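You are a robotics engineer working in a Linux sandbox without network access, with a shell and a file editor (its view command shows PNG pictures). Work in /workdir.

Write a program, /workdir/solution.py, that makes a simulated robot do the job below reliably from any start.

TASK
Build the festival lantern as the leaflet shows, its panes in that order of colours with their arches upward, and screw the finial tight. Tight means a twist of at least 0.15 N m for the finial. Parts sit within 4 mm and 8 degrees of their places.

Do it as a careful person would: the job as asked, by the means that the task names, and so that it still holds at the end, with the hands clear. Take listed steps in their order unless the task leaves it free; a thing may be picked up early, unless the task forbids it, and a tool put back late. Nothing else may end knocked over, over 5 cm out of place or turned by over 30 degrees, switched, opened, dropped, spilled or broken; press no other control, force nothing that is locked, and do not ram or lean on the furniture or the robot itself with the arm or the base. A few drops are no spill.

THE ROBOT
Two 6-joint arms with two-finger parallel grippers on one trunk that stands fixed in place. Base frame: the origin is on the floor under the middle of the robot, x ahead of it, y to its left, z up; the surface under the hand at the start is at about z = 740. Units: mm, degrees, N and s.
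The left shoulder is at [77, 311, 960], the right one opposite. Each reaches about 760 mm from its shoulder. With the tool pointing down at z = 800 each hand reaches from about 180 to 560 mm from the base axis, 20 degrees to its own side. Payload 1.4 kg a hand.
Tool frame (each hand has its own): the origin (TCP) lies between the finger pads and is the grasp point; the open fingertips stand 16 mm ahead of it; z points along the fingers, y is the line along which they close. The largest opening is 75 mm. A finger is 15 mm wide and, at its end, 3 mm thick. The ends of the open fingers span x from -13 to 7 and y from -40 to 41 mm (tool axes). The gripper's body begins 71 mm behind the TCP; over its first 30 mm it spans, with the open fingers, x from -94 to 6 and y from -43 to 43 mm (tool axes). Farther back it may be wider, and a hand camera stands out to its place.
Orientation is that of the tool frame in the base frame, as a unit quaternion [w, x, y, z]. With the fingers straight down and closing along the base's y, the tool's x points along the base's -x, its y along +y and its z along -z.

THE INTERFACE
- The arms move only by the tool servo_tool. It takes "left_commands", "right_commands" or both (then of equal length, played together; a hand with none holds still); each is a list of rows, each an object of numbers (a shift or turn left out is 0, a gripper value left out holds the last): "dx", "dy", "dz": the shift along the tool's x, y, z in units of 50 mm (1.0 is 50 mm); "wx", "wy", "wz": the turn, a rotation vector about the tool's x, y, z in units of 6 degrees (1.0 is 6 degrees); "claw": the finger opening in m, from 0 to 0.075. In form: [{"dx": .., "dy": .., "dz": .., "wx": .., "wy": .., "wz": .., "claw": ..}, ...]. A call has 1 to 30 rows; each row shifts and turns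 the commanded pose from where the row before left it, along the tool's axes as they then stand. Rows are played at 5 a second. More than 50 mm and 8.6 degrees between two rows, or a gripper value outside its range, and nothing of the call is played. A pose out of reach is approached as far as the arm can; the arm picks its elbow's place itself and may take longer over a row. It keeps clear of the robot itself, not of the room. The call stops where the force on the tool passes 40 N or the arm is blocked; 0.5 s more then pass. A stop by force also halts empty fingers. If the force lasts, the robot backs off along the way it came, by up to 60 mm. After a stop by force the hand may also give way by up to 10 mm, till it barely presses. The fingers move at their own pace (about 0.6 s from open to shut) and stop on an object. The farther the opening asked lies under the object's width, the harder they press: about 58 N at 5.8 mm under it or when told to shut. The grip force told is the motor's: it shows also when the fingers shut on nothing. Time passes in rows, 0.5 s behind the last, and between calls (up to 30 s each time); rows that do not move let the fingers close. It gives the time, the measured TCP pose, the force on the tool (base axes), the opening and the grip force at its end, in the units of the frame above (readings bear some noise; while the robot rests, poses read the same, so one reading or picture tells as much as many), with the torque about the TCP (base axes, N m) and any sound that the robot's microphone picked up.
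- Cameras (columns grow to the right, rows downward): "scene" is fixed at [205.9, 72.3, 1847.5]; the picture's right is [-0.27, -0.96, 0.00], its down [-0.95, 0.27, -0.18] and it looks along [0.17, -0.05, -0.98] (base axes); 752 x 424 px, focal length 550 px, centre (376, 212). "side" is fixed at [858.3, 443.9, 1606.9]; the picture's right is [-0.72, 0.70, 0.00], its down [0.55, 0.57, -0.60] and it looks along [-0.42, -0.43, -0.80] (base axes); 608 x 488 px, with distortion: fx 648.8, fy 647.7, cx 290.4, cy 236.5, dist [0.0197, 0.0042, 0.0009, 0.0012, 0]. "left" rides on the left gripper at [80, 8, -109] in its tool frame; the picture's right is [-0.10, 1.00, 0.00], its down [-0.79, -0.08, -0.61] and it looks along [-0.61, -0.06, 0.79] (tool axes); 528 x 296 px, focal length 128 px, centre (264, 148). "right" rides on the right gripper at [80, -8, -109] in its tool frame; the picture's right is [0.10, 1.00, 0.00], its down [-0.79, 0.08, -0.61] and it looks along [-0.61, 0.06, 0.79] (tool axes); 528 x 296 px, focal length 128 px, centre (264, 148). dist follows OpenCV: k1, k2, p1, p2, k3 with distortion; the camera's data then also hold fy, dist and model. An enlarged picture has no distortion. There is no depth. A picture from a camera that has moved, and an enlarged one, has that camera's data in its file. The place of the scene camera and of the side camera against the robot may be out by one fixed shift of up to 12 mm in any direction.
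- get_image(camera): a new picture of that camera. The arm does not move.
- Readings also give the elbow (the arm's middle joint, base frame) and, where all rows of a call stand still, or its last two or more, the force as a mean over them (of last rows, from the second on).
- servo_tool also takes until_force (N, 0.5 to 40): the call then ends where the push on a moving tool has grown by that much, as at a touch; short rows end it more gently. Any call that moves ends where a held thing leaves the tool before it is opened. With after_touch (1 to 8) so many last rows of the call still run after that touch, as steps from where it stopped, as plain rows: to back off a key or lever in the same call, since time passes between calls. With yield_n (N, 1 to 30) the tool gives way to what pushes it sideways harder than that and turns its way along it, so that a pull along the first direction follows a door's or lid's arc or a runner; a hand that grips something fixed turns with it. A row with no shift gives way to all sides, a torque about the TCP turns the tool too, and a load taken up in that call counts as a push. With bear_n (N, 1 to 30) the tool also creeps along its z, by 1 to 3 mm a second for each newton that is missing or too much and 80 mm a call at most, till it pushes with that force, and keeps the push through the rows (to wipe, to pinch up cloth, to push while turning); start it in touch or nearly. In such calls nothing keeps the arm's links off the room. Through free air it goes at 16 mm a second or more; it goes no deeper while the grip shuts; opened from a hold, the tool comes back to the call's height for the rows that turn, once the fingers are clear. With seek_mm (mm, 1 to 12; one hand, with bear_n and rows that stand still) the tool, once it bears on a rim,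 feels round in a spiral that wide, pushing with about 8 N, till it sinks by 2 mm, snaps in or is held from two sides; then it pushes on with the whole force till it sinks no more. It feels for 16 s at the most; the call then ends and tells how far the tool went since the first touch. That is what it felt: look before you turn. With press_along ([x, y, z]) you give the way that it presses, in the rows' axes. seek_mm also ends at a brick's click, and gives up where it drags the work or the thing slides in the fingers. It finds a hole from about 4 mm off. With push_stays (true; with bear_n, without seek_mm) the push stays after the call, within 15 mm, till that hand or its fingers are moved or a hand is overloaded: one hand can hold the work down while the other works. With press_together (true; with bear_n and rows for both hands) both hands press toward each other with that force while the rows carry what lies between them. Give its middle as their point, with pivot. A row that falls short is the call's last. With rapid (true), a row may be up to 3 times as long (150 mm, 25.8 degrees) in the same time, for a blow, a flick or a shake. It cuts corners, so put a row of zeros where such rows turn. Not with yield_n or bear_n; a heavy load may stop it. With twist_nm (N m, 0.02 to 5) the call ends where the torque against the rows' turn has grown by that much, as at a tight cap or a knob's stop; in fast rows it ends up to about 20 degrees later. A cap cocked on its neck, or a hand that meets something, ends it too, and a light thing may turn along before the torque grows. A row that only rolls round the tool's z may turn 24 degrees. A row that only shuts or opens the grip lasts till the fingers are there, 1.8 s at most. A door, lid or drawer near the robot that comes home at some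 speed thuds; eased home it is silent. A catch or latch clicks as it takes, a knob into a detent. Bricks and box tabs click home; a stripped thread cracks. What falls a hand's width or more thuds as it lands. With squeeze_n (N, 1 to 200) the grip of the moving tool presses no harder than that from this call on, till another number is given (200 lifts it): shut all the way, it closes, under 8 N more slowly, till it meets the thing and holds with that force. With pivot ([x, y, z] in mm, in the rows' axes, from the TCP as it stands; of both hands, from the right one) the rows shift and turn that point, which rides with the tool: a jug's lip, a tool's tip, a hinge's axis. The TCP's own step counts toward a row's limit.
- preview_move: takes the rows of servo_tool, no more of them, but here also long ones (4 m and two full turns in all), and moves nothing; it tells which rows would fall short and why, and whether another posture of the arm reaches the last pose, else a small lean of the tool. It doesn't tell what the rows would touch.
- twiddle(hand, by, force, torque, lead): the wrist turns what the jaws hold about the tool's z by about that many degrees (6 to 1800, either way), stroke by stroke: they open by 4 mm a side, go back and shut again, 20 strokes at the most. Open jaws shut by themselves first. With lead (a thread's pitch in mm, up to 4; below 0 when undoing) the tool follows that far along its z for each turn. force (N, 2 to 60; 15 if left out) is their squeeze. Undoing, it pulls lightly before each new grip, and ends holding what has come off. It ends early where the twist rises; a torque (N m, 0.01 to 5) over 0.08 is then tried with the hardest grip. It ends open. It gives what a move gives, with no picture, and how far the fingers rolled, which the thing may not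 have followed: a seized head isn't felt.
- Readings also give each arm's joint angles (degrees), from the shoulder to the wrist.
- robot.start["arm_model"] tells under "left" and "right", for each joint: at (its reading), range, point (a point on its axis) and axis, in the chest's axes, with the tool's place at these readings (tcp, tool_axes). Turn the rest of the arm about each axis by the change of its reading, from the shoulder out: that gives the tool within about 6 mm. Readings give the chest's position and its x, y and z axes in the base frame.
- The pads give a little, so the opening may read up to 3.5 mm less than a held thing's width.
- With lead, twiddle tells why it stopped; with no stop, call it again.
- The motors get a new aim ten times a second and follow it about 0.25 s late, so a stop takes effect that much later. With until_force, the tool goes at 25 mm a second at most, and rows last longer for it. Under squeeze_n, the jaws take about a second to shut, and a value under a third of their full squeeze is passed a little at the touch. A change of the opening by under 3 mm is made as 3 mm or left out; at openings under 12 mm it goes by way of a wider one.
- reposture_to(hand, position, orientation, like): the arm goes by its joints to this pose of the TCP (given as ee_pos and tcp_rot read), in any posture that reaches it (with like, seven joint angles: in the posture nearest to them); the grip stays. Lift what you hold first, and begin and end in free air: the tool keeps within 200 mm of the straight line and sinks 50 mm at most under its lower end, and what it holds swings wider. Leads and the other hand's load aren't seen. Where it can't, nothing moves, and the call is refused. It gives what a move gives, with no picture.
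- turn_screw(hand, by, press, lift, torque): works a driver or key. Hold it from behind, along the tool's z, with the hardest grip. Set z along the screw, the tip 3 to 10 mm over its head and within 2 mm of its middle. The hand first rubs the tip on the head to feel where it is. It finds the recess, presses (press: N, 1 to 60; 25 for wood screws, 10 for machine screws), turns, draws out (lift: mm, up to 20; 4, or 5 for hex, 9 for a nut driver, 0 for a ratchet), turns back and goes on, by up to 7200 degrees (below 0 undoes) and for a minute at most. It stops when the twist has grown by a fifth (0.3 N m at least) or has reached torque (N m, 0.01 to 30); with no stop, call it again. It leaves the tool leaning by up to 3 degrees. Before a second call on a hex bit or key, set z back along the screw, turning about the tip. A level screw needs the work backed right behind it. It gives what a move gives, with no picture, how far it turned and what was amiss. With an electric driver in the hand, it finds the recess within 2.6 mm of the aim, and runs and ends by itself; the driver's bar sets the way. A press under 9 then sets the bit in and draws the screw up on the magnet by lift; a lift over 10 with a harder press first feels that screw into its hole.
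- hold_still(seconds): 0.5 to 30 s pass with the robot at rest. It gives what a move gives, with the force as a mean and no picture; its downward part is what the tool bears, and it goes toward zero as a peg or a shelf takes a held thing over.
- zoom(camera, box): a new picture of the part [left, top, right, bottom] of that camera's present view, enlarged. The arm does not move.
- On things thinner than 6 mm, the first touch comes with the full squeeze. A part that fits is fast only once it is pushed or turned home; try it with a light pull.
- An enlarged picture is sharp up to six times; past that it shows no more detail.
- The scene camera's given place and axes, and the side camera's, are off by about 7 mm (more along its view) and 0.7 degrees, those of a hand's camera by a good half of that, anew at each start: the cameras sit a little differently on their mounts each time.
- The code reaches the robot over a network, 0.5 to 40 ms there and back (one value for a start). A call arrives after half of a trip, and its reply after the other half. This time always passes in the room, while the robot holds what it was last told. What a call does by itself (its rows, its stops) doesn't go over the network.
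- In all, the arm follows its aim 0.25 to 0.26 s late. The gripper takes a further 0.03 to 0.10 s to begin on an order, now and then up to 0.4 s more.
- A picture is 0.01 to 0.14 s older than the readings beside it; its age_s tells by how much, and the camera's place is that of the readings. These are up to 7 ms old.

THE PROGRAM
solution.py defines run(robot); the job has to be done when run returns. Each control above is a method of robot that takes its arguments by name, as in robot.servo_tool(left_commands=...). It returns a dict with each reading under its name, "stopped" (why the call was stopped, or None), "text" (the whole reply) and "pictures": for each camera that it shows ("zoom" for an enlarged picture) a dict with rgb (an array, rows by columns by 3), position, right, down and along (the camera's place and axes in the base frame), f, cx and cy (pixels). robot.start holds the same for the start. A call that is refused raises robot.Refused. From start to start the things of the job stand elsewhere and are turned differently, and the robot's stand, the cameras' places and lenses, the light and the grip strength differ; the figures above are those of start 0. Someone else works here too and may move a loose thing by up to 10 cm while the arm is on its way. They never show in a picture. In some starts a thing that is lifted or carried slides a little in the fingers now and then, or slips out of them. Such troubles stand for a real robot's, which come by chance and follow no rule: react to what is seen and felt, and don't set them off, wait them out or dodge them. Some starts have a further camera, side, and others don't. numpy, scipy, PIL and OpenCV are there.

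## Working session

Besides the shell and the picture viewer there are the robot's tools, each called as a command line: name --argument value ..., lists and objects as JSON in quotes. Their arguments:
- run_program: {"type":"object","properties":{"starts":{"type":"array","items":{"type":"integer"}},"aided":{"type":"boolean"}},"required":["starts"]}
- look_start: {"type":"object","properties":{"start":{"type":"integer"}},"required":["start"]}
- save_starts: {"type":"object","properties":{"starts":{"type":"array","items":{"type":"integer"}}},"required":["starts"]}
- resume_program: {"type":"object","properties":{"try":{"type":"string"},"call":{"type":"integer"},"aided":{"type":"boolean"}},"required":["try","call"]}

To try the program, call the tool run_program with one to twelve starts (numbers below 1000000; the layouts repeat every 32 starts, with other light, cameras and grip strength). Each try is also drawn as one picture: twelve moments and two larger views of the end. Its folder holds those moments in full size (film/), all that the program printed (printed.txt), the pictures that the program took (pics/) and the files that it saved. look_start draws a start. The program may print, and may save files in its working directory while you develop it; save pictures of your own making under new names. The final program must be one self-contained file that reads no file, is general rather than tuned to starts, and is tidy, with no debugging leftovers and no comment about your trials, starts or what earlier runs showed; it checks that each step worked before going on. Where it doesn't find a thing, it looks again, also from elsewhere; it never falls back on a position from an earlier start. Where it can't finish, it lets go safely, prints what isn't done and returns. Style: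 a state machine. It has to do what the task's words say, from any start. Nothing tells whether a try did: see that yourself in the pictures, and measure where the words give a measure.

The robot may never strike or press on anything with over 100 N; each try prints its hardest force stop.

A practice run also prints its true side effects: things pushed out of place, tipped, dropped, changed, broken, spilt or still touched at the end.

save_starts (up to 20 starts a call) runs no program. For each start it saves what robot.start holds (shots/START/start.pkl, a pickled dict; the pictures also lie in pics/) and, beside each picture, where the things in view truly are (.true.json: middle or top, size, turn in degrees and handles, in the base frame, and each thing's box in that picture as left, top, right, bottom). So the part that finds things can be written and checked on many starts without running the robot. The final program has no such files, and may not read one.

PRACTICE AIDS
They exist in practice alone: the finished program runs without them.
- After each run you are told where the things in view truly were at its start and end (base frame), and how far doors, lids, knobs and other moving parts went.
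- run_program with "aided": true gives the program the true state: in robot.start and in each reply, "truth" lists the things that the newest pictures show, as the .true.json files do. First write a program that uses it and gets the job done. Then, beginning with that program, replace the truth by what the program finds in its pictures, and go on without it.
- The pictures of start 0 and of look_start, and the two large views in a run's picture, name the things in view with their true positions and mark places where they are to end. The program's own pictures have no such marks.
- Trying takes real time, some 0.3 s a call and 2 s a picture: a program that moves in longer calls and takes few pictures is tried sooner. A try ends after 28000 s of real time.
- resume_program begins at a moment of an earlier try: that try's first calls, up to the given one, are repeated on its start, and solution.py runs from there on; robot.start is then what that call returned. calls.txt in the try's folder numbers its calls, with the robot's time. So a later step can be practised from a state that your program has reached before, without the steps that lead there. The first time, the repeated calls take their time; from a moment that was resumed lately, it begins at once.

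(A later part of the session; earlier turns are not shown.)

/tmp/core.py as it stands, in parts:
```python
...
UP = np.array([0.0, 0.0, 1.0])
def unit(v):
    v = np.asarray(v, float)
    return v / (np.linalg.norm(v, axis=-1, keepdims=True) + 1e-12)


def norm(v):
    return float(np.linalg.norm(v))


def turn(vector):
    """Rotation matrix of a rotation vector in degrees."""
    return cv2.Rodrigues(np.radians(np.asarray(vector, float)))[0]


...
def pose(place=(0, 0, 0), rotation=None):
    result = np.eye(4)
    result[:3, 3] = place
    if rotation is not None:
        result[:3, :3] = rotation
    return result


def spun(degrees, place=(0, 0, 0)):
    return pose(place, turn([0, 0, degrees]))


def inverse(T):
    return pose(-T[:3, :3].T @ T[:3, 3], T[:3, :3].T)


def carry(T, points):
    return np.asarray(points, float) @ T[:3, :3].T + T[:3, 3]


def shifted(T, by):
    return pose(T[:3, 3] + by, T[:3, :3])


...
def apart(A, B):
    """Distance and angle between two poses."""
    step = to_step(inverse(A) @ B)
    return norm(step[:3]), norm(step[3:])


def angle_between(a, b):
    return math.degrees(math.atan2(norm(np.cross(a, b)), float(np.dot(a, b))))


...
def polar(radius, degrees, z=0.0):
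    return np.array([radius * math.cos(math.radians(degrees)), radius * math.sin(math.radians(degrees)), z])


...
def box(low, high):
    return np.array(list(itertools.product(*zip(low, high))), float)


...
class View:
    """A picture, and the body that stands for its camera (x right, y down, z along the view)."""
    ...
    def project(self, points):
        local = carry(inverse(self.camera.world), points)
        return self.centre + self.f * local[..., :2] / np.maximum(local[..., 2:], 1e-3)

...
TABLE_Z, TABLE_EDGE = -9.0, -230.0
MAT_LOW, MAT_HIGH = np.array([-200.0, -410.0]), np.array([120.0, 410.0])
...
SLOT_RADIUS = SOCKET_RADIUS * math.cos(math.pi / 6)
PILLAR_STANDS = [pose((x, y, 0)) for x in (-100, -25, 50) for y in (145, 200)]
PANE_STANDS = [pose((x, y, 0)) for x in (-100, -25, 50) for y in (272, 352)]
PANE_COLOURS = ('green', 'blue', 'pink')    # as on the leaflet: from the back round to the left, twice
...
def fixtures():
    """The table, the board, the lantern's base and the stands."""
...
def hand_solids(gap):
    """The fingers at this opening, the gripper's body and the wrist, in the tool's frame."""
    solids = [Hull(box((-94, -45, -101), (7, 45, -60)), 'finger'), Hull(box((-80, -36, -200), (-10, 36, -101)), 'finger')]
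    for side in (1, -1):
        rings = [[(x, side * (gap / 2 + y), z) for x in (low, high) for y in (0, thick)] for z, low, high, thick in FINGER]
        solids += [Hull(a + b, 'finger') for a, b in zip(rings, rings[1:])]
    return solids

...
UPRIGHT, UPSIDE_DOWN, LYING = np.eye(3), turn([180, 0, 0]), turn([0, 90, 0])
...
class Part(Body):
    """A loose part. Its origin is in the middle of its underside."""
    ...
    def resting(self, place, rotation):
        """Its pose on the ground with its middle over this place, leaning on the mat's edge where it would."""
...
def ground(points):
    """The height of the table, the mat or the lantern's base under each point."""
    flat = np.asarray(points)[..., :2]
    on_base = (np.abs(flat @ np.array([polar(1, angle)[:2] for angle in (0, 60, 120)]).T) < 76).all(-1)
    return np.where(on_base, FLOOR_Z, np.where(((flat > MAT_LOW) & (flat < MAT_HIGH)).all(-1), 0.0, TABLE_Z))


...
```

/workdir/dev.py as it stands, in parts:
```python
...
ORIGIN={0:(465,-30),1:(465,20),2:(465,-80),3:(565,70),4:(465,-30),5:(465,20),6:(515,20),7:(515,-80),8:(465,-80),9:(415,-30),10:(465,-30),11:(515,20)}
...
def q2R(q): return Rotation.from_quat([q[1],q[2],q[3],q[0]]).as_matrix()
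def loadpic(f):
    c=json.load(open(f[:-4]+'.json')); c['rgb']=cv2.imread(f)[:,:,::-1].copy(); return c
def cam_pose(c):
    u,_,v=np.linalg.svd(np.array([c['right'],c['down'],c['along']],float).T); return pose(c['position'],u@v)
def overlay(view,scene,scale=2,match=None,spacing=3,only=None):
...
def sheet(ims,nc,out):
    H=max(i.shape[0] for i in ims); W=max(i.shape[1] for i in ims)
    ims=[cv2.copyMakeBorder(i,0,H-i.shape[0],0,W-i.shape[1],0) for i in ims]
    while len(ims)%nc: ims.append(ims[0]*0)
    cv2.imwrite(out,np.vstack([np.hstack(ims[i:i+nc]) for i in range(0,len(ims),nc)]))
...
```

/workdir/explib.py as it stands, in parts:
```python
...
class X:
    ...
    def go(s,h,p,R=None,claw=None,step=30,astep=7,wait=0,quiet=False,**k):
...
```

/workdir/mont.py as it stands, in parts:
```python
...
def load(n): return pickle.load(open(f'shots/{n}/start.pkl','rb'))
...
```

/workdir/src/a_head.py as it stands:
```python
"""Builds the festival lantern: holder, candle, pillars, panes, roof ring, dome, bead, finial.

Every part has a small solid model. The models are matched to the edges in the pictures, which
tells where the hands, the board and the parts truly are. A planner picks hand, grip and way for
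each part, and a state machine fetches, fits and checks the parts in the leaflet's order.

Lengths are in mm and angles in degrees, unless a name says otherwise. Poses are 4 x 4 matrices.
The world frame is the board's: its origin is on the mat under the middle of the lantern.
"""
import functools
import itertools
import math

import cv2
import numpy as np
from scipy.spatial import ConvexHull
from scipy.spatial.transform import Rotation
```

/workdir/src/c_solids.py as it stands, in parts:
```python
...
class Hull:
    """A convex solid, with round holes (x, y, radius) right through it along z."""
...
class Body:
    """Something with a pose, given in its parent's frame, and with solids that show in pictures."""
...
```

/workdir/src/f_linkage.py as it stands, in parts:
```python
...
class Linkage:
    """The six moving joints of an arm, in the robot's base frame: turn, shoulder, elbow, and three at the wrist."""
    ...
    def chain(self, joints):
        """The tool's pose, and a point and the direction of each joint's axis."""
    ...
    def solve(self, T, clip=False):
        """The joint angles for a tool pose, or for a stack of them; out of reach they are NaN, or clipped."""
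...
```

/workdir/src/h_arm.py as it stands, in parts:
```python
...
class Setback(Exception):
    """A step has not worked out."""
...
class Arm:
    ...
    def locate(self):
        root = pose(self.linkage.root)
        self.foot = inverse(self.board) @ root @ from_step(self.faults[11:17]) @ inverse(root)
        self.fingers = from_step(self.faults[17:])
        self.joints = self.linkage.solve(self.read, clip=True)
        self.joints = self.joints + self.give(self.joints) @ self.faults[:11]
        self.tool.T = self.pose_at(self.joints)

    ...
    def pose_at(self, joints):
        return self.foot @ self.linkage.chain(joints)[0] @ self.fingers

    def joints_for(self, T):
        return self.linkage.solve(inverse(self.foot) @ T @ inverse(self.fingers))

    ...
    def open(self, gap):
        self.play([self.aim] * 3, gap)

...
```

```bash
cd /workdir && cat > src/i_room.py <<'EOF'


# ---------------------------------------------------------------------------- what is in the way

class Bulk:
    """The room that a hand takes up at one opening, with what it holds, in the tool's frame."""

    def __init__(self, hulls):
        self.skin = np.concatenate([hull.skin(7.0) for hull in hulls])
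        self.low, self.high = self.skin.min(0), self.skin.max(0)
        self.hulls = hulls

    @staticmethod
    @functools.cache
    def of_hand(gap):
        camera = box((70, -25, -140), (108, 25, -102))
        stalk = Hull(np.r_[camera, box((-20, -20, -150), (-10, 20, -105))], 'finger')
        return Bulk(hand_solids(gap) + [stalk])

    @staticmethod
    def of_load(part):
        low, high = part.skin.min(0), part.skin.max(0)
        if part.name in PANE_COLOURS:
            corners = box(low, high)
        else:
            corners = [polar(1.035 * high[1], angle, z) for angle in range(0, 360, 30) for z in (low[2], high[2])]
        return Bulk([Hull(carry(part.T, corners), 'other')])

    def distance(self, points, limit):
        points = points[((points > self.low - limit) & (points < self.high + limit)).all(1)]
        return min([limit] + [distance_to(hull, points) for hull in self.hulls])


def distance_to(hull, points):
    return (hull.planes[:, :3] @ points.T + hull.planes[:, 3:]).max(0).min(initial=np.inf)


class Room:
    """The things round the robot, as far as they are known."""

    FAR = 25.0

    def __init__(self, board):
        self.fixtures, self.parts = fixtures(), []
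        _, mat, base, stands = self.fixtures
        self.fittings = np.concatenate([solid.skin(3.0) for solid in base.solids[1:] + stands.solids])
        table = box((-400, -1000, -60), (600, 1000, TABLE_Z))
        leaflet = [(x + 0.35 * z, y, z) for x in (160, 400) for y in (-300, 330) for z in (TABLE_Z, 330)]
        chest = carry(inverse(board), box((-100, -450, 600), (163, 450, 853)))
        self.floors = [Hull(table, 'table'), mat.solids[0], base.solids[0]]
        self.walls = [Hull(leaflet, 'other'), Hull(chest, 'other')]

    def scene(self, *without):
        return self.fixtures + [part for part in self.parts if part not in without]

    def obstacles(self, *without):
        return np.concatenate([self.fittings] + [carry(part.world, part.skin) for part in self.parts
                                                 if part not in without and part.parent is None])

    def clearance(self, arm, joints, bulks, obstacles):
        """How far a hand, its load and its wrist are from the ground, and from all other things."""
        T, points, _ = arm.linkage.chain(joints)
        T = arm.foot @ T @ arm.fingers
        elbow, wrist, hinge = carry(arm.foot, points[2:5])
        crossing = carry(T, arm.linkage.crossing)
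        links = np.r_[np.linspace(elbow, wrist, 8)[3:], np.linspace(wrist, crossing, 3)[1:],
                      np.linspace(crossing, crossing + 75 * unit(hinge - crossing), 3)[1:]]
        skin = carry(T, np.concatenate([bulk.skin for bulk in bulks]))
        obstacles = obstacles[np.abs(obstacles - T[:3, 3]).max(1) < 330]
        local = carry(inverse(T), obstacles)
        high = obstacles[obstacles[:, 2] > links[:, 2].min() - 70][::3]
        around = [bulk.distance(local, self.FAR) for bulk in bulks]
        around += [min(distance_to(wall, skin) - 4, distance_to(wall, links) - 42) for wall in self.walls]
        around.append(np.linalg.norm(high[:, None] - links, axis=2).min(initial=np.inf) - 42)
        return min([self.FAR] + [distance_to(floor, skin) for floor in self.floors]), min(around)
EOF
cat > /tmp/t.py <<'EOF'
import sys; sys.path.insert(0,'/workdir')
from dev import *
L=pickle.load(open('/workdir/runs/004_start0/log.pkl','rb'))
fs=iter([f for f in sorted(glob.glob('/workdir/runs/004_start0/pics/*.png')) if '/000_' not in f])
st=pickle.load(open('shots/0/start.pkl','rb')); ims=[]
for l in L:
    if l[0]=='servo_tool': r=l[2]
    if l[0] in('get_image','zoom'):
        f=next(fs)
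        if f[-12:-9] in('009','008','015','013'):
            p=loadpic(f); v=View(p,Body('c',T=cam_pose(p)),0); T=pose(r['right_ee_pos'],q2R(r['right_tcp_rot']))
            b=Body('h',Bulk.of_hand(round(r['right_finger_gap'])).hulls,T); K=Linkage(st['arm_model']['right'],pose((0,0,960))); q=K.solve(T); _,P,_=K.chain(q); c=carry(T,K.crossing)
            links = np.r_[np.linspace(P[2], P[3], 8)[3:], np.linspace(P[3], c, 3)[1:],np.linspace(c, c + 75 * unit(P[4] - c), 3)[1:]]
            im=overlay(v,[b],1,spacing=1)
            for x in links: cv2.circle(im,tuple(v.project(x).astype(int)),int(42*v.f/norm(x-v.camera.T[:3,3])),(0,0,255),1)
            ims.append(im)
sheet(ims,2,'v/a.png')
EOF
python3 /tmp/t.py
```

```text
(no output)
```

View /workdir/v/a.png

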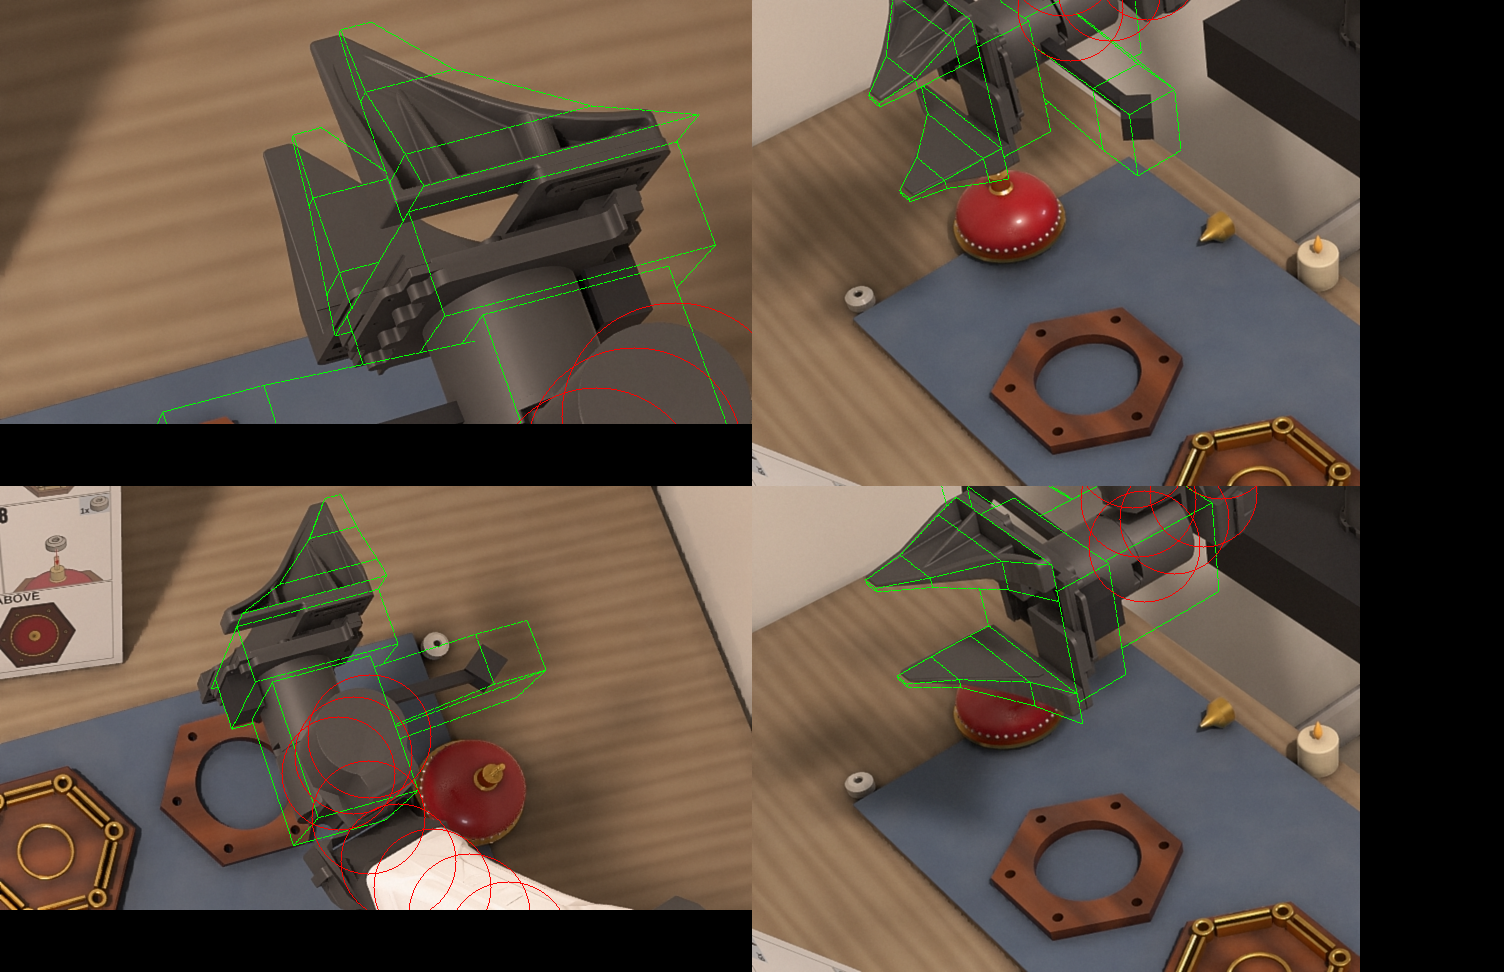

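```bash
cd /workdir && cat > src/j_plan.py <<'EOF'


# ---------------------------------------------------------------------------- planning

DOWN = np.diag([-1.0, 1.0, -1.0])   # fingers down, the camera toward the robot


@dataclasses.dataclass(frozen=True, eq=False)
class Grip:
    """A way to hold a part."""
    T: np.ndarray           # the tool's pose in the part's frame
    width: float
    cost: float
    squeeze: float = 30.0
    spare: float = 16.0     # how much wider than the part the fingers open to take it
    short: float = 0.0      # how far above its seat a pane has to be let go, for the pillars are in the way


def pinch(point, tilt, pad, spin=0):
    """The tool's pose that puts a place (x, z) of the pads on a point. A positive tilt lowers the camera's side."""
    rotation = turn([0, 0, spin]) @ DOWN @ turn([0, -tilt, 0])
    return pose(point - rotation @ [pad[0], 0, pad[1]], rotation)


@functools.cache
def grips_for(name):
    def fan(height, reach, width, tilts=range(-80, 81, 10), out=0.0, spin=0, cost=0.0, **more):
        return [Grip(pinch((out, 0, height), tilt, (0.8, reach), spin), width, cost + (tilt / 45) ** 2, **more)
                for tilt in tilts]

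    if name in PANE_COLOURS:
        edges = [Grip(pinch((0, 0, 86 - EDGE_HOLD), tilt, (5.7 if tilt > 0 else -4.0, 16)), 47, 12 + abs(tilt) / 45,
                      squeeze=15.0, spare=12.0, short=EDGE_HOLD + 5.5) for tilt in (-45, -35, 25, 35, 45, 55)]
        return (fan(78, 12, 4, range(-45, 46, 5), spin=90, spare=14.0) + edges
                + fan(60, 15, 47, cost=15.0, squeeze=20.0, spare=12.0))
    return {
        'holder': fan(11, 12, 46, spare=18.0),
        'candle': fan(22, 10, 38, spare=18.0),
        'pillar': fan(74, 6, 14.4) + fan(60, 13.5, 14.4, cost=3.0),
        'ring': [grip for spin in (90, 270) for grip in fan(7.5, 13.5, 25.2, range(-45, 46, 5), 58.4, spin, squeeze=45.0)],
        'dome': fan(63, 12, 17.6, range(-60, 61, 5), squeeze=45.0),
        'bead': fan(8.5, 12.5, 25.2, range(-80, 81, 5)),
        'finial': fan(8, 12.5, 25.5, range(-80, 81, 5), squeeze=40.0),
    }[name]


EDGE_HOLD = 4.5     # how much of a pane's side edges the fingertips take


@functools.cache
def likenesses(name):
    """The turns about its own axis that leave a part looking the same."""
    return np.array([spun(angle) for angle in range(0, 360, 180 if name in PANE_COLOURS else 60 if name == 'ring' else 10)])


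class Spot:
    """Where a part rests or is to rest.

    mouth is how far it goes into what takes it. Each way lists shifts from there by which it can come and go.
    """

    def __init__(self, T, mouth=0.0, ways=None, slot=False):
        self.T, self.mouth, self.slot = T, mouth, slot
        self.ways = ways or [[(mouth + 3) * UP, (mouth + 20) * UP]]


@dataclasses.dataclass(frozen=True, eq=False)
class Stance:
    """How a hand holds a part at a spot."""
    arm: Arm
    grip: Grip
    spot: Spot
    seat: np.ndarray    # the part's pose
    way: list           # the shifts by which it comes and goes
    back: np.ndarray    # the shift by which the open hand comes and goes
    cost: float

    @property
    def tool(self):
        return self.seat @ self.grip.T


class Planner:
    """Finds hands, grips and stances for one part, among the other things as they stand."""

    LEAST_MARGIN = 3.0

    def __init__(self, room, arms, part):
        self.room, self.arms, self.part = room, arms, part
        self.obstacles = room.obstacles(part)

    def reachable(self, arm, grip, spot):
        """The stances that the joints allow, with the cost of their postures; the cheapest first."""
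        seats = spot.T @ likenesses(self.part.name)
        tools = seats @ grip.T
        tools[:, 2, 3] += grip.short * spot.slot
        tips = tools[:, None, :3, 3] + HAND_CORNERS @ tools[:, :3, :3].swapaxes(1, 2)
        above = (tips[..., 2] - ground(tips)).min(1) > 0.3
        seats, tools = seats[above], tools[above]
        if not len(seats):
            return []
        backs = 32 * unit(UP - tools[:, :3, 2])
        found = []
        for way in spot.ways:
            poses = np.repeat(tools[None], len(way) + 2, 0)
            poses[1, :, :3, 3] += backs
            poses[2:, :, :3, 3] += np.array(way)[:, None] - grip.short * spot.slot * UP
            joints = arm.joints_for(poses)
            margin = arm.margin(joints).min(0)
            cost = 30 / np.maximum(margin, 1) + ((joints[0, :, 4] - 90) / 45) ** 2 + (joints[0, :, 5] / 90) ** 2
            found += [(Stance(arm, grip, spot, seats[i], way, backs[i], cost[i]), joints[:, i])
                      for i in np.flatnonzero(margin > self.LEAST_MARGIN)]
        return sorted(found, key=lambda each: each[0].cost)

    def crowding(self, stance, joints):
        """The cost of how near to other things a stance brings the hand."""
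        grip = stance.grip
        wide = min(75, round(grip.width + (EASE if stance.spot.slot else grip.spare)))
        bulks = [Bulk.of_hand(wide)] * 2 + [Bulk.of_hand(round(grip.width))] * (len(joints) - 2)
        least = Room.FAR
        for posture, bulk in zip(joints, bulks):
            below, around = self.room.clearance(stance.arm, posture, [bulk], self.obstacles)
            least = min(least, around)
            if below < 0.3 or least < 0.5:
                return np.inf
        return 30 / (least + 3) - 30 / (Room.FAR + 3)

    def stance(self, arm, grip, spot, limit=np.inf):
        """The cheapest stance of a hand with a grip at a spot; None if there is none under the limit."""
        best = None
        for stance, joints in self.reachable(arm, grip, spot)[:14]:
            if stance.cost >= limit:
                break
            cost = stance.cost + self.crowding(stance, joints)
            if cost < limit:
                best, limit = dataclasses.replace(stance, cost=cost), cost
        return best

    def holds(self, spot):
        """The best stance at a spot for each hand and grip that has one."""
        stances = [self.stance(arm, grip, spot) for arm in self.arms for grip in grips_for(self.part.name)]
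        return sorted(filter(None, stances), key=lambda stance: stance.cost + stance.grip.cost)

    def link(self, holds, spot, limit=np.inf):
        """The cheapest way to have the part at a spot in one of these holds, as (cost, hold, stance at the spot)."""
        best = (limit, None, None)
        for hold in holds:
            cost = hold.cost + hold.grip.cost
            other = self.stance(hold.arm, hold.grip, spot, best[0] - cost)
            if other:
                best = (cost + other.cost, hold, other)
        return best

    def rests(self):
        """Free spots where the part can be set down, the handiest first."""
        part, spots = self.part, []
        stands = PILLAR_STANDS if part.name == 'pillar' else PANE_STANDS if part.name in PANE_COLOURS else []
        others = [other for other in self.room.parts if other is not part]
        spots += [Spot(T, 12) for T in stands if all(norm(other.world[:3, 3] - T[:3, 3]) > 30 for other in others)]
        places = np.mgrid[-165:90:35, -370:380:37].reshape(2, -1).T
        free = np.linalg.norm(places[:, None] - self.obstacles[::5, :2], axis=2).min(1) - part.radius
        handy = np.abs(places[:, 1]) / 6 + np.abs(carry(self.arms[0].board, np.c_[places, 0 * free])[:, 0] - 390)
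        chosen = []
        for i in np.argsort(handy - 2 * np.minimum(free, 70)):
            inside = (places[i] - part.radius > MAT_LOW).all() and (places[i] + part.radius < MAT_HIGH).all()
            if inside and free[i] > 22 and len(chosen) < 6 and all(norm(places[i] - other) > 60 for other in chosen):
                chosen.append(places[i])
        rotations = [] if stands else [UPRIGHT]
        if part.world[2, 2] < 0.5 and part.name not in ('ring', 'dome'):
            rotations += [turn([0, 0, angle]) @ LYING for angle in range(0, 360, 30)]
        return spots + [Spot(part.resting(place, rotation)) for place in chosen for rotation in rotations]

    def transfer(self, source, goal):
        """The next move that brings the part to its goal, at once or by way of a rest: (cost, take, put)."""
        takes = self.holds(source)
        best = self.link(takes, goal)
        puts = self.holds(goal) if takes and best[0] > DETOUR else []
        for rest in self.rests() if puts else []:
            if apart(rest.T, source.T)[0] > 25 or angle_between(rest.T[:3, 2], source.T[:3, 2]) > 15:
                cost, take, put = self.link(takes, rest, best[0] - DETOUR)
                if take:
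                    more, onward, _ = self.link(puts, rest, best[0] - DETOUR / 2 - cost)
                    if onward:
                        best = (cost + more + DETOUR / 2, take, put)
        return best


DETOUR = 24.0       # from this cost on, a rest on the way is considered
EASE = 5.0          # how much the fingers open to let go in a narrow place
HAND_CORNERS = np.array([(x, y, z) for x, z in ((6.7, 16), (-5, 16), (-94, -60), (108, -102), (108, -140)) for y in (-4, 4)])


def raised(arm, joints, height):
    """The joint angles that put the hand so much higher, leaning outward no more than its reach asks; or None."""
    T = shifted(arm.pose_at(joints), height * UP)
    axis = unit(np.cross(T[:3, 3] - carry(arm.foot, arm.linkage.root), UP))
    options = arm.joints_for(np.array([pose(T[:3, 3], turn(axis * lean) @ T[:3, :3]) for lean in range(0, 70, 2)]))
    enough = np.flatnonzero(arm.margin(options) >= min(5.0, arm.margin(joints)))
    return options[enough[0]] if len(enough) else None


def divided(arm, a, b, pace):
    """Joint angles from a to b, so close that the hand moves no more than pace from one to the next."""
    poses = [arm.pose_at(joints) for joints in np.linspace(a, b, 7)]
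    fastest = max(max(far, 4.2 * angle) for far, angle in map(apart, poses, poses[1:]))
    return list(np.linspace(a, b, math.ceil(6 * fastest / pace + 1e-6) + 1)[1:])


def route(room, arm, goal, gap):
    """A free way for an arm to these joint angles: up, across and down, as a list of joint angles for each row."""
    bulks = [Bulk.of_hand(round(gap))] + ([Bulk.of_load(arm.load)] if arm.load else [])
    obstacles = room.obstacles()

    def clearance(joints):
        return min(room.clearance(arm, joints, bulks, obstacles))

    def ladder(foot):
        rungs = [(foot, clearance(foot))]
        for height in range(20, 260, 20):
            rung = raised(arm, foot, height)
            if rung is None or np.abs(rung - rungs[-1][0]).max() > 30 or clearance(rung) < min(rungs[0][1] - 1.5, 1.0):
                break
            rungs.append((rung, clearance(rung)))
        return rungs

    up, down = ladder(arm.joints), ladder(goal)
    for need in (15, 8, 3):
        for i, j in sorted(itertools.product(range(len(up)), range(len(down))), key=sum):
            if min(up[i][1], down[j][1]) < need:
                continue
            across = divided(arm, up[i][0], down[j][0], 10.0)
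            if all(clearance(across[k]) >= need for k in np.argsort(np.arange(len(across)) * 0.618 % 1)):
                legs = [(a[0], b[0], min(a[1], b[1])) for rungs in (up[:i + 1], down[j::-1]) for a, b in zip(rungs, rungs[1:])]
                way = [divided(arm, a, b, np.clip(1.5 * room_left, 7, 22)) for a, b, room_left in legs]
                way.insert(i, [up[i][0]] + divided(arm, up[i][0], down[j][0], 1.5 * need + 5) + [down[j][0]])
                return sum(way, [])
    raise Setback(f'no free way for the {arm.side} arm')
EOF
sed -i 's/^import functools/import dataclasses\nimport functools/' src/a_head.py
cat > t_plan.py <<'EOF'
from dev import *
class Fake:
    def __init__(s,n): s.start=pickle.load(open(f'/workdir/shots/{n}/start.pkl','rb'))
def world(o,loose=()):
    r=Fake(0); arms=[Arm(r,s) for s in('left','right')]; B=pose([*o,749])
    for a in arms: a.board=B; a.locate()
    room=Room(B); room.parts=[Part('pillar',T.copy()) for T in PILLAR_STANDS]+[Part(c,T.copy()) for c,T in zip(['pink','blue','blue','green','green','pink'],PANE_STANDS)]+[Part(n,T) for n,T in loose]
    return room,arms
def goals(arms):
    root=carry(arms[0].foot,arms[0].linkage.root); far=lambda g:-norm((g[1].T[:3,3]-root)[:2])
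    G=[('holder',Spot(pose((0,0,16)),4.4)),('candle',Spot(pose((0,0,19)),13))]
    G+=sorted([('pillar',Spot(pose(polar(66,a,16)),12)) for a in range(30,360,60)],key=far)
    G+=sorted([(PANE_COLOURS[a//60%3],Spot(spun(a,polar(SLOT_RADIUS,a,16)),12,[[15*UP,polar(s*18,a,20)] for s in(1,-1)],True)) for a in range(0,360,60)],key=far)
    return G+[('ring',Spot(pose((0,0,106)),16)),('dome',Spot(pose((0,0,111)),7)),('bead',Spot(pose((0,0,179)),22)),('finial',Spot(pose((0,0,193.3)),8))]
def desc(s):
    T=s.tool; q=s.arm.joints_for(T); return f'{s.arm.side[0]} t{angle_between(T[:3,2],-UP):.0f} c{s.cost:.1f} m{s.arm.margin(q):.0f}'
def one(a):
    o,loose=a; room,arms=world(o,loose); out=[f'== {o}']; done=[]
    for name,goal in goals(arms):
        t=time.time()
        for leg in range(3):
            opts=[]
            for p in sorted([p for p in room.parts if p.name==name and p not in done],key=lambda p:p.T[0,3]+.1*p.T[1,3])[:2]:
                opts.append((*Planner(room,arms,p).transfer(Spot(p.T,12 if name in PANE_COLOURS+('pillar',) else 0),goal),p))
            cost,take,put,p=min(opts,key=lambda x:x[0])
            if not take: out.append(f'{name} {goal.T[:2,3]} NONE {p.T[:3,3]} {p.T[:3,2]}'); break
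            arm=take.arm; rr=''
            try:
                arm.joints=arm.joints_for(shifted(take.tool,take.way[-1])); arm.load=p; p.parent=arm.tool; p.T=inverse(take.grip.T)
                rr=len(route(room,arm,arm.joints_for(shifted(put.tool,put.way[-1])),take.grip.width))
            except Setback as e: rr='NO ROUTE'
            arm.load=None; p.parent=None; p.T=put.seat
            out.append(f'{name} {put.seat[:2,3].round()} {cost:.1f} w{take.grip.width} | {desc(take)} | {desc(put)} rows {rr} {time.time()-t:.1f}s'+('' if put.spot is goal else ' REST'))
            if put.spot is goal: break
        p.T=goal.T; done.append(p)
    return '\n'.join(out)
if __name__=='__main__':
    from multiprocessing import Pool
    S=pickle.load(open('s006.pkl','rb'))
    print('\n'.join(Pool(2).map(one,[(ORIGIN[n%32],S[n][2]) for n in map(int,sys.argv[1:])])))
EOF
export OMP_NUM_THREADS=1; time python3 t_plan.py 32 35
```

```text
== (465, -30)
holder [0. 0.] 6.1 w46 | l t30 c2.4 m18 | l t30 c3.2 m38 rows 10 0.6s
candle [0. 0.] 5.1 w38 | l t31 c1.1 m38 | l t30 c3.5 m38 rows 15 1.6s
pillar [ 57. -33.] 2.2 w14.4 | r t40 c0.7 m47 | r t40 c0.7 m46 rows 13 3.9s
pillar [ -0. -66.] 2.2 w14.4 | r t40 c0.9 m37 | r t40 c0.5 m59 rows 17 2.6s
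pillar [57. 33.] 2.3 w14.4 | l t30 c0.6 m56 | l t30 c1.3 m27 rows 11 2.8s
pillar [-57. -33.] 1.8 w14.4 | l t30 c0.6 m57 | l t30 c0.8 m39 rows 10 2.0s
pillar [ 0. 66.] 2.0 w14.4 | l t30 c0.8 m46 | l t30 c0.7 m44 rows 16 2.6s
pillar [-57.  33.] 1.8 w14.4 | l t30 c0.7 m43 | l t30 c0.6 m49 rows 22 1.4s
pink [ 29. -50.] 10.5 w4 | r t45 c2.2 m19 | r t45 c7.3 m57 rows 30 1.1s
green [57.  0.] 12.1 w4 | l t40 c3.5 m24 | l t40 c7.8 m14 rows 28 0.8s
blue [-29. -49.] 5.1 w4 | l t25 c2.2 m32 | l t25 c2.6 m23 rows 31 0.9s
blue [29. 50.] 4.7 w4 | l t20 c2.3 m29 | l t20 c2.3 m22 rows 34 0.8s
green [-57.   0.] 4.7 w4 | l t20 c2.3 m29 | l t20 c2.3 m30 rows 43 0.6s
pink [-29.  50.] 5.7 w4 | l t20 c2.8 m26 | l t20 c2.8 m28 rows 24 0.6s
ring [0. 0.] 2.4 w25.2 | r t25 c0.8 m58 | r t25 c1.3 m36 rows 18 0.9s
dome [0. 0.] 2.0 w17.6 | r t31 c0.6 m48 | r t30 c1.0 m35 rows 23 0.4s
bead [0. 0.] 4.8 w25.2 | r t32 c2.0 m25 | r t35 c2.2 m39 rows 24 0.8s
finial [0. 0.] 5.5 w25.5 | r t33 c1.6 m25 | r t60 c2.1 m56 rows 25 1.2s
== (565, 70)
holder [0. 0.] 4.5 w46 | l t29 c0.6 m53 | l t30 c3.5 m29 rows 10 0.8s
candle [0. 0.] 4.9 w38 | l t52 c0.7 m53 | l t40 c3.5 m40 rows 15 0.7s
pillar [ 57. -33.] 3.2 w14.4 | l t50 c0.9 m35 | l t50 c1.1 m31 rows 19 2.3s
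pillar [57. 33.] 2.7 w14.4 | l t40 c0.6 m53 | l t40 c1.3 m26 rows 8 1.5s
pillar [ -0. -66.] 2.5 w14.4 | l t40 c0.6 m54 | l t40 c1.1 m29 rows 16 1.3s
pillar [ 0. 66.] 2.0 w14.4 | l t30 c0.5 m59 | l t30 c1.0 m32 rows 8 0.9s
pillar [-57. -33.] 2.4 w14.4 | l t40 c0.9 m38 | l t40 c0.7 m46 rows 22 1.2s
pillar [-57.  33.] 2.3 w14.4 | l t40 c0.9 m37 | l t40 c0.6 m52 rows 22 0.9s
green [57.16  0.  ] NONE [-25. 352.   0.] [0. 0. 1.]
pink [ 28.58 -49.5 ] NONE [-100.  272.    0.] [0. 0. 1.]
blue [29. 50.] 5.8 w4 | l t30 c2.1 m40 | l t30 c3.3 m22 rows 37 0.9s
blue [-29. -49.] 6.9 w4 | l t25 c3.4 m21 | l t25 c3.2 m18 rows 37 0.7s
pink [-100.  272.] 32.2 w47 | l t45 c0.9 m39 | l t45 c0.8 m41 rows 9 0.5s REST
pink [-29.  50.] 5.5 w4 | l t20 c2.2 m31 | l t20 c3.1 m19 rows 23 1.0s
green [-100.  272.] 32.4 w47 | l t35 c1.0 m32 | l t35 c0.6 m53 rows 9 0.6s REST
green [-57.   0.] 6.0 w4 | l t20 c2.2 m31 | l t20 c3.6 m18 rows 43 1.3s
ring [0. 0.] 4.0 w25.2 | r t45 c0.9 m50 | r t45 c2.0 m24 rows 19 0.8s
dome [0. 0.] 3.7 w17.6 | r t48 c0.9 m34 | r t50 c1.5 m23 rows 24 0.4s
bead [0. 0.] 4.4 w25.2 | l t53 c1.0 m30 | l t50 c2.2 m41 rows 21 0.7s
finial [0. 0.] NONE [ 173.05 -325.09    5.64] [-0.98 -0.07 -0.16]
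real	0m26.268s
user	0m42.008s
sys	0m0.226s
```

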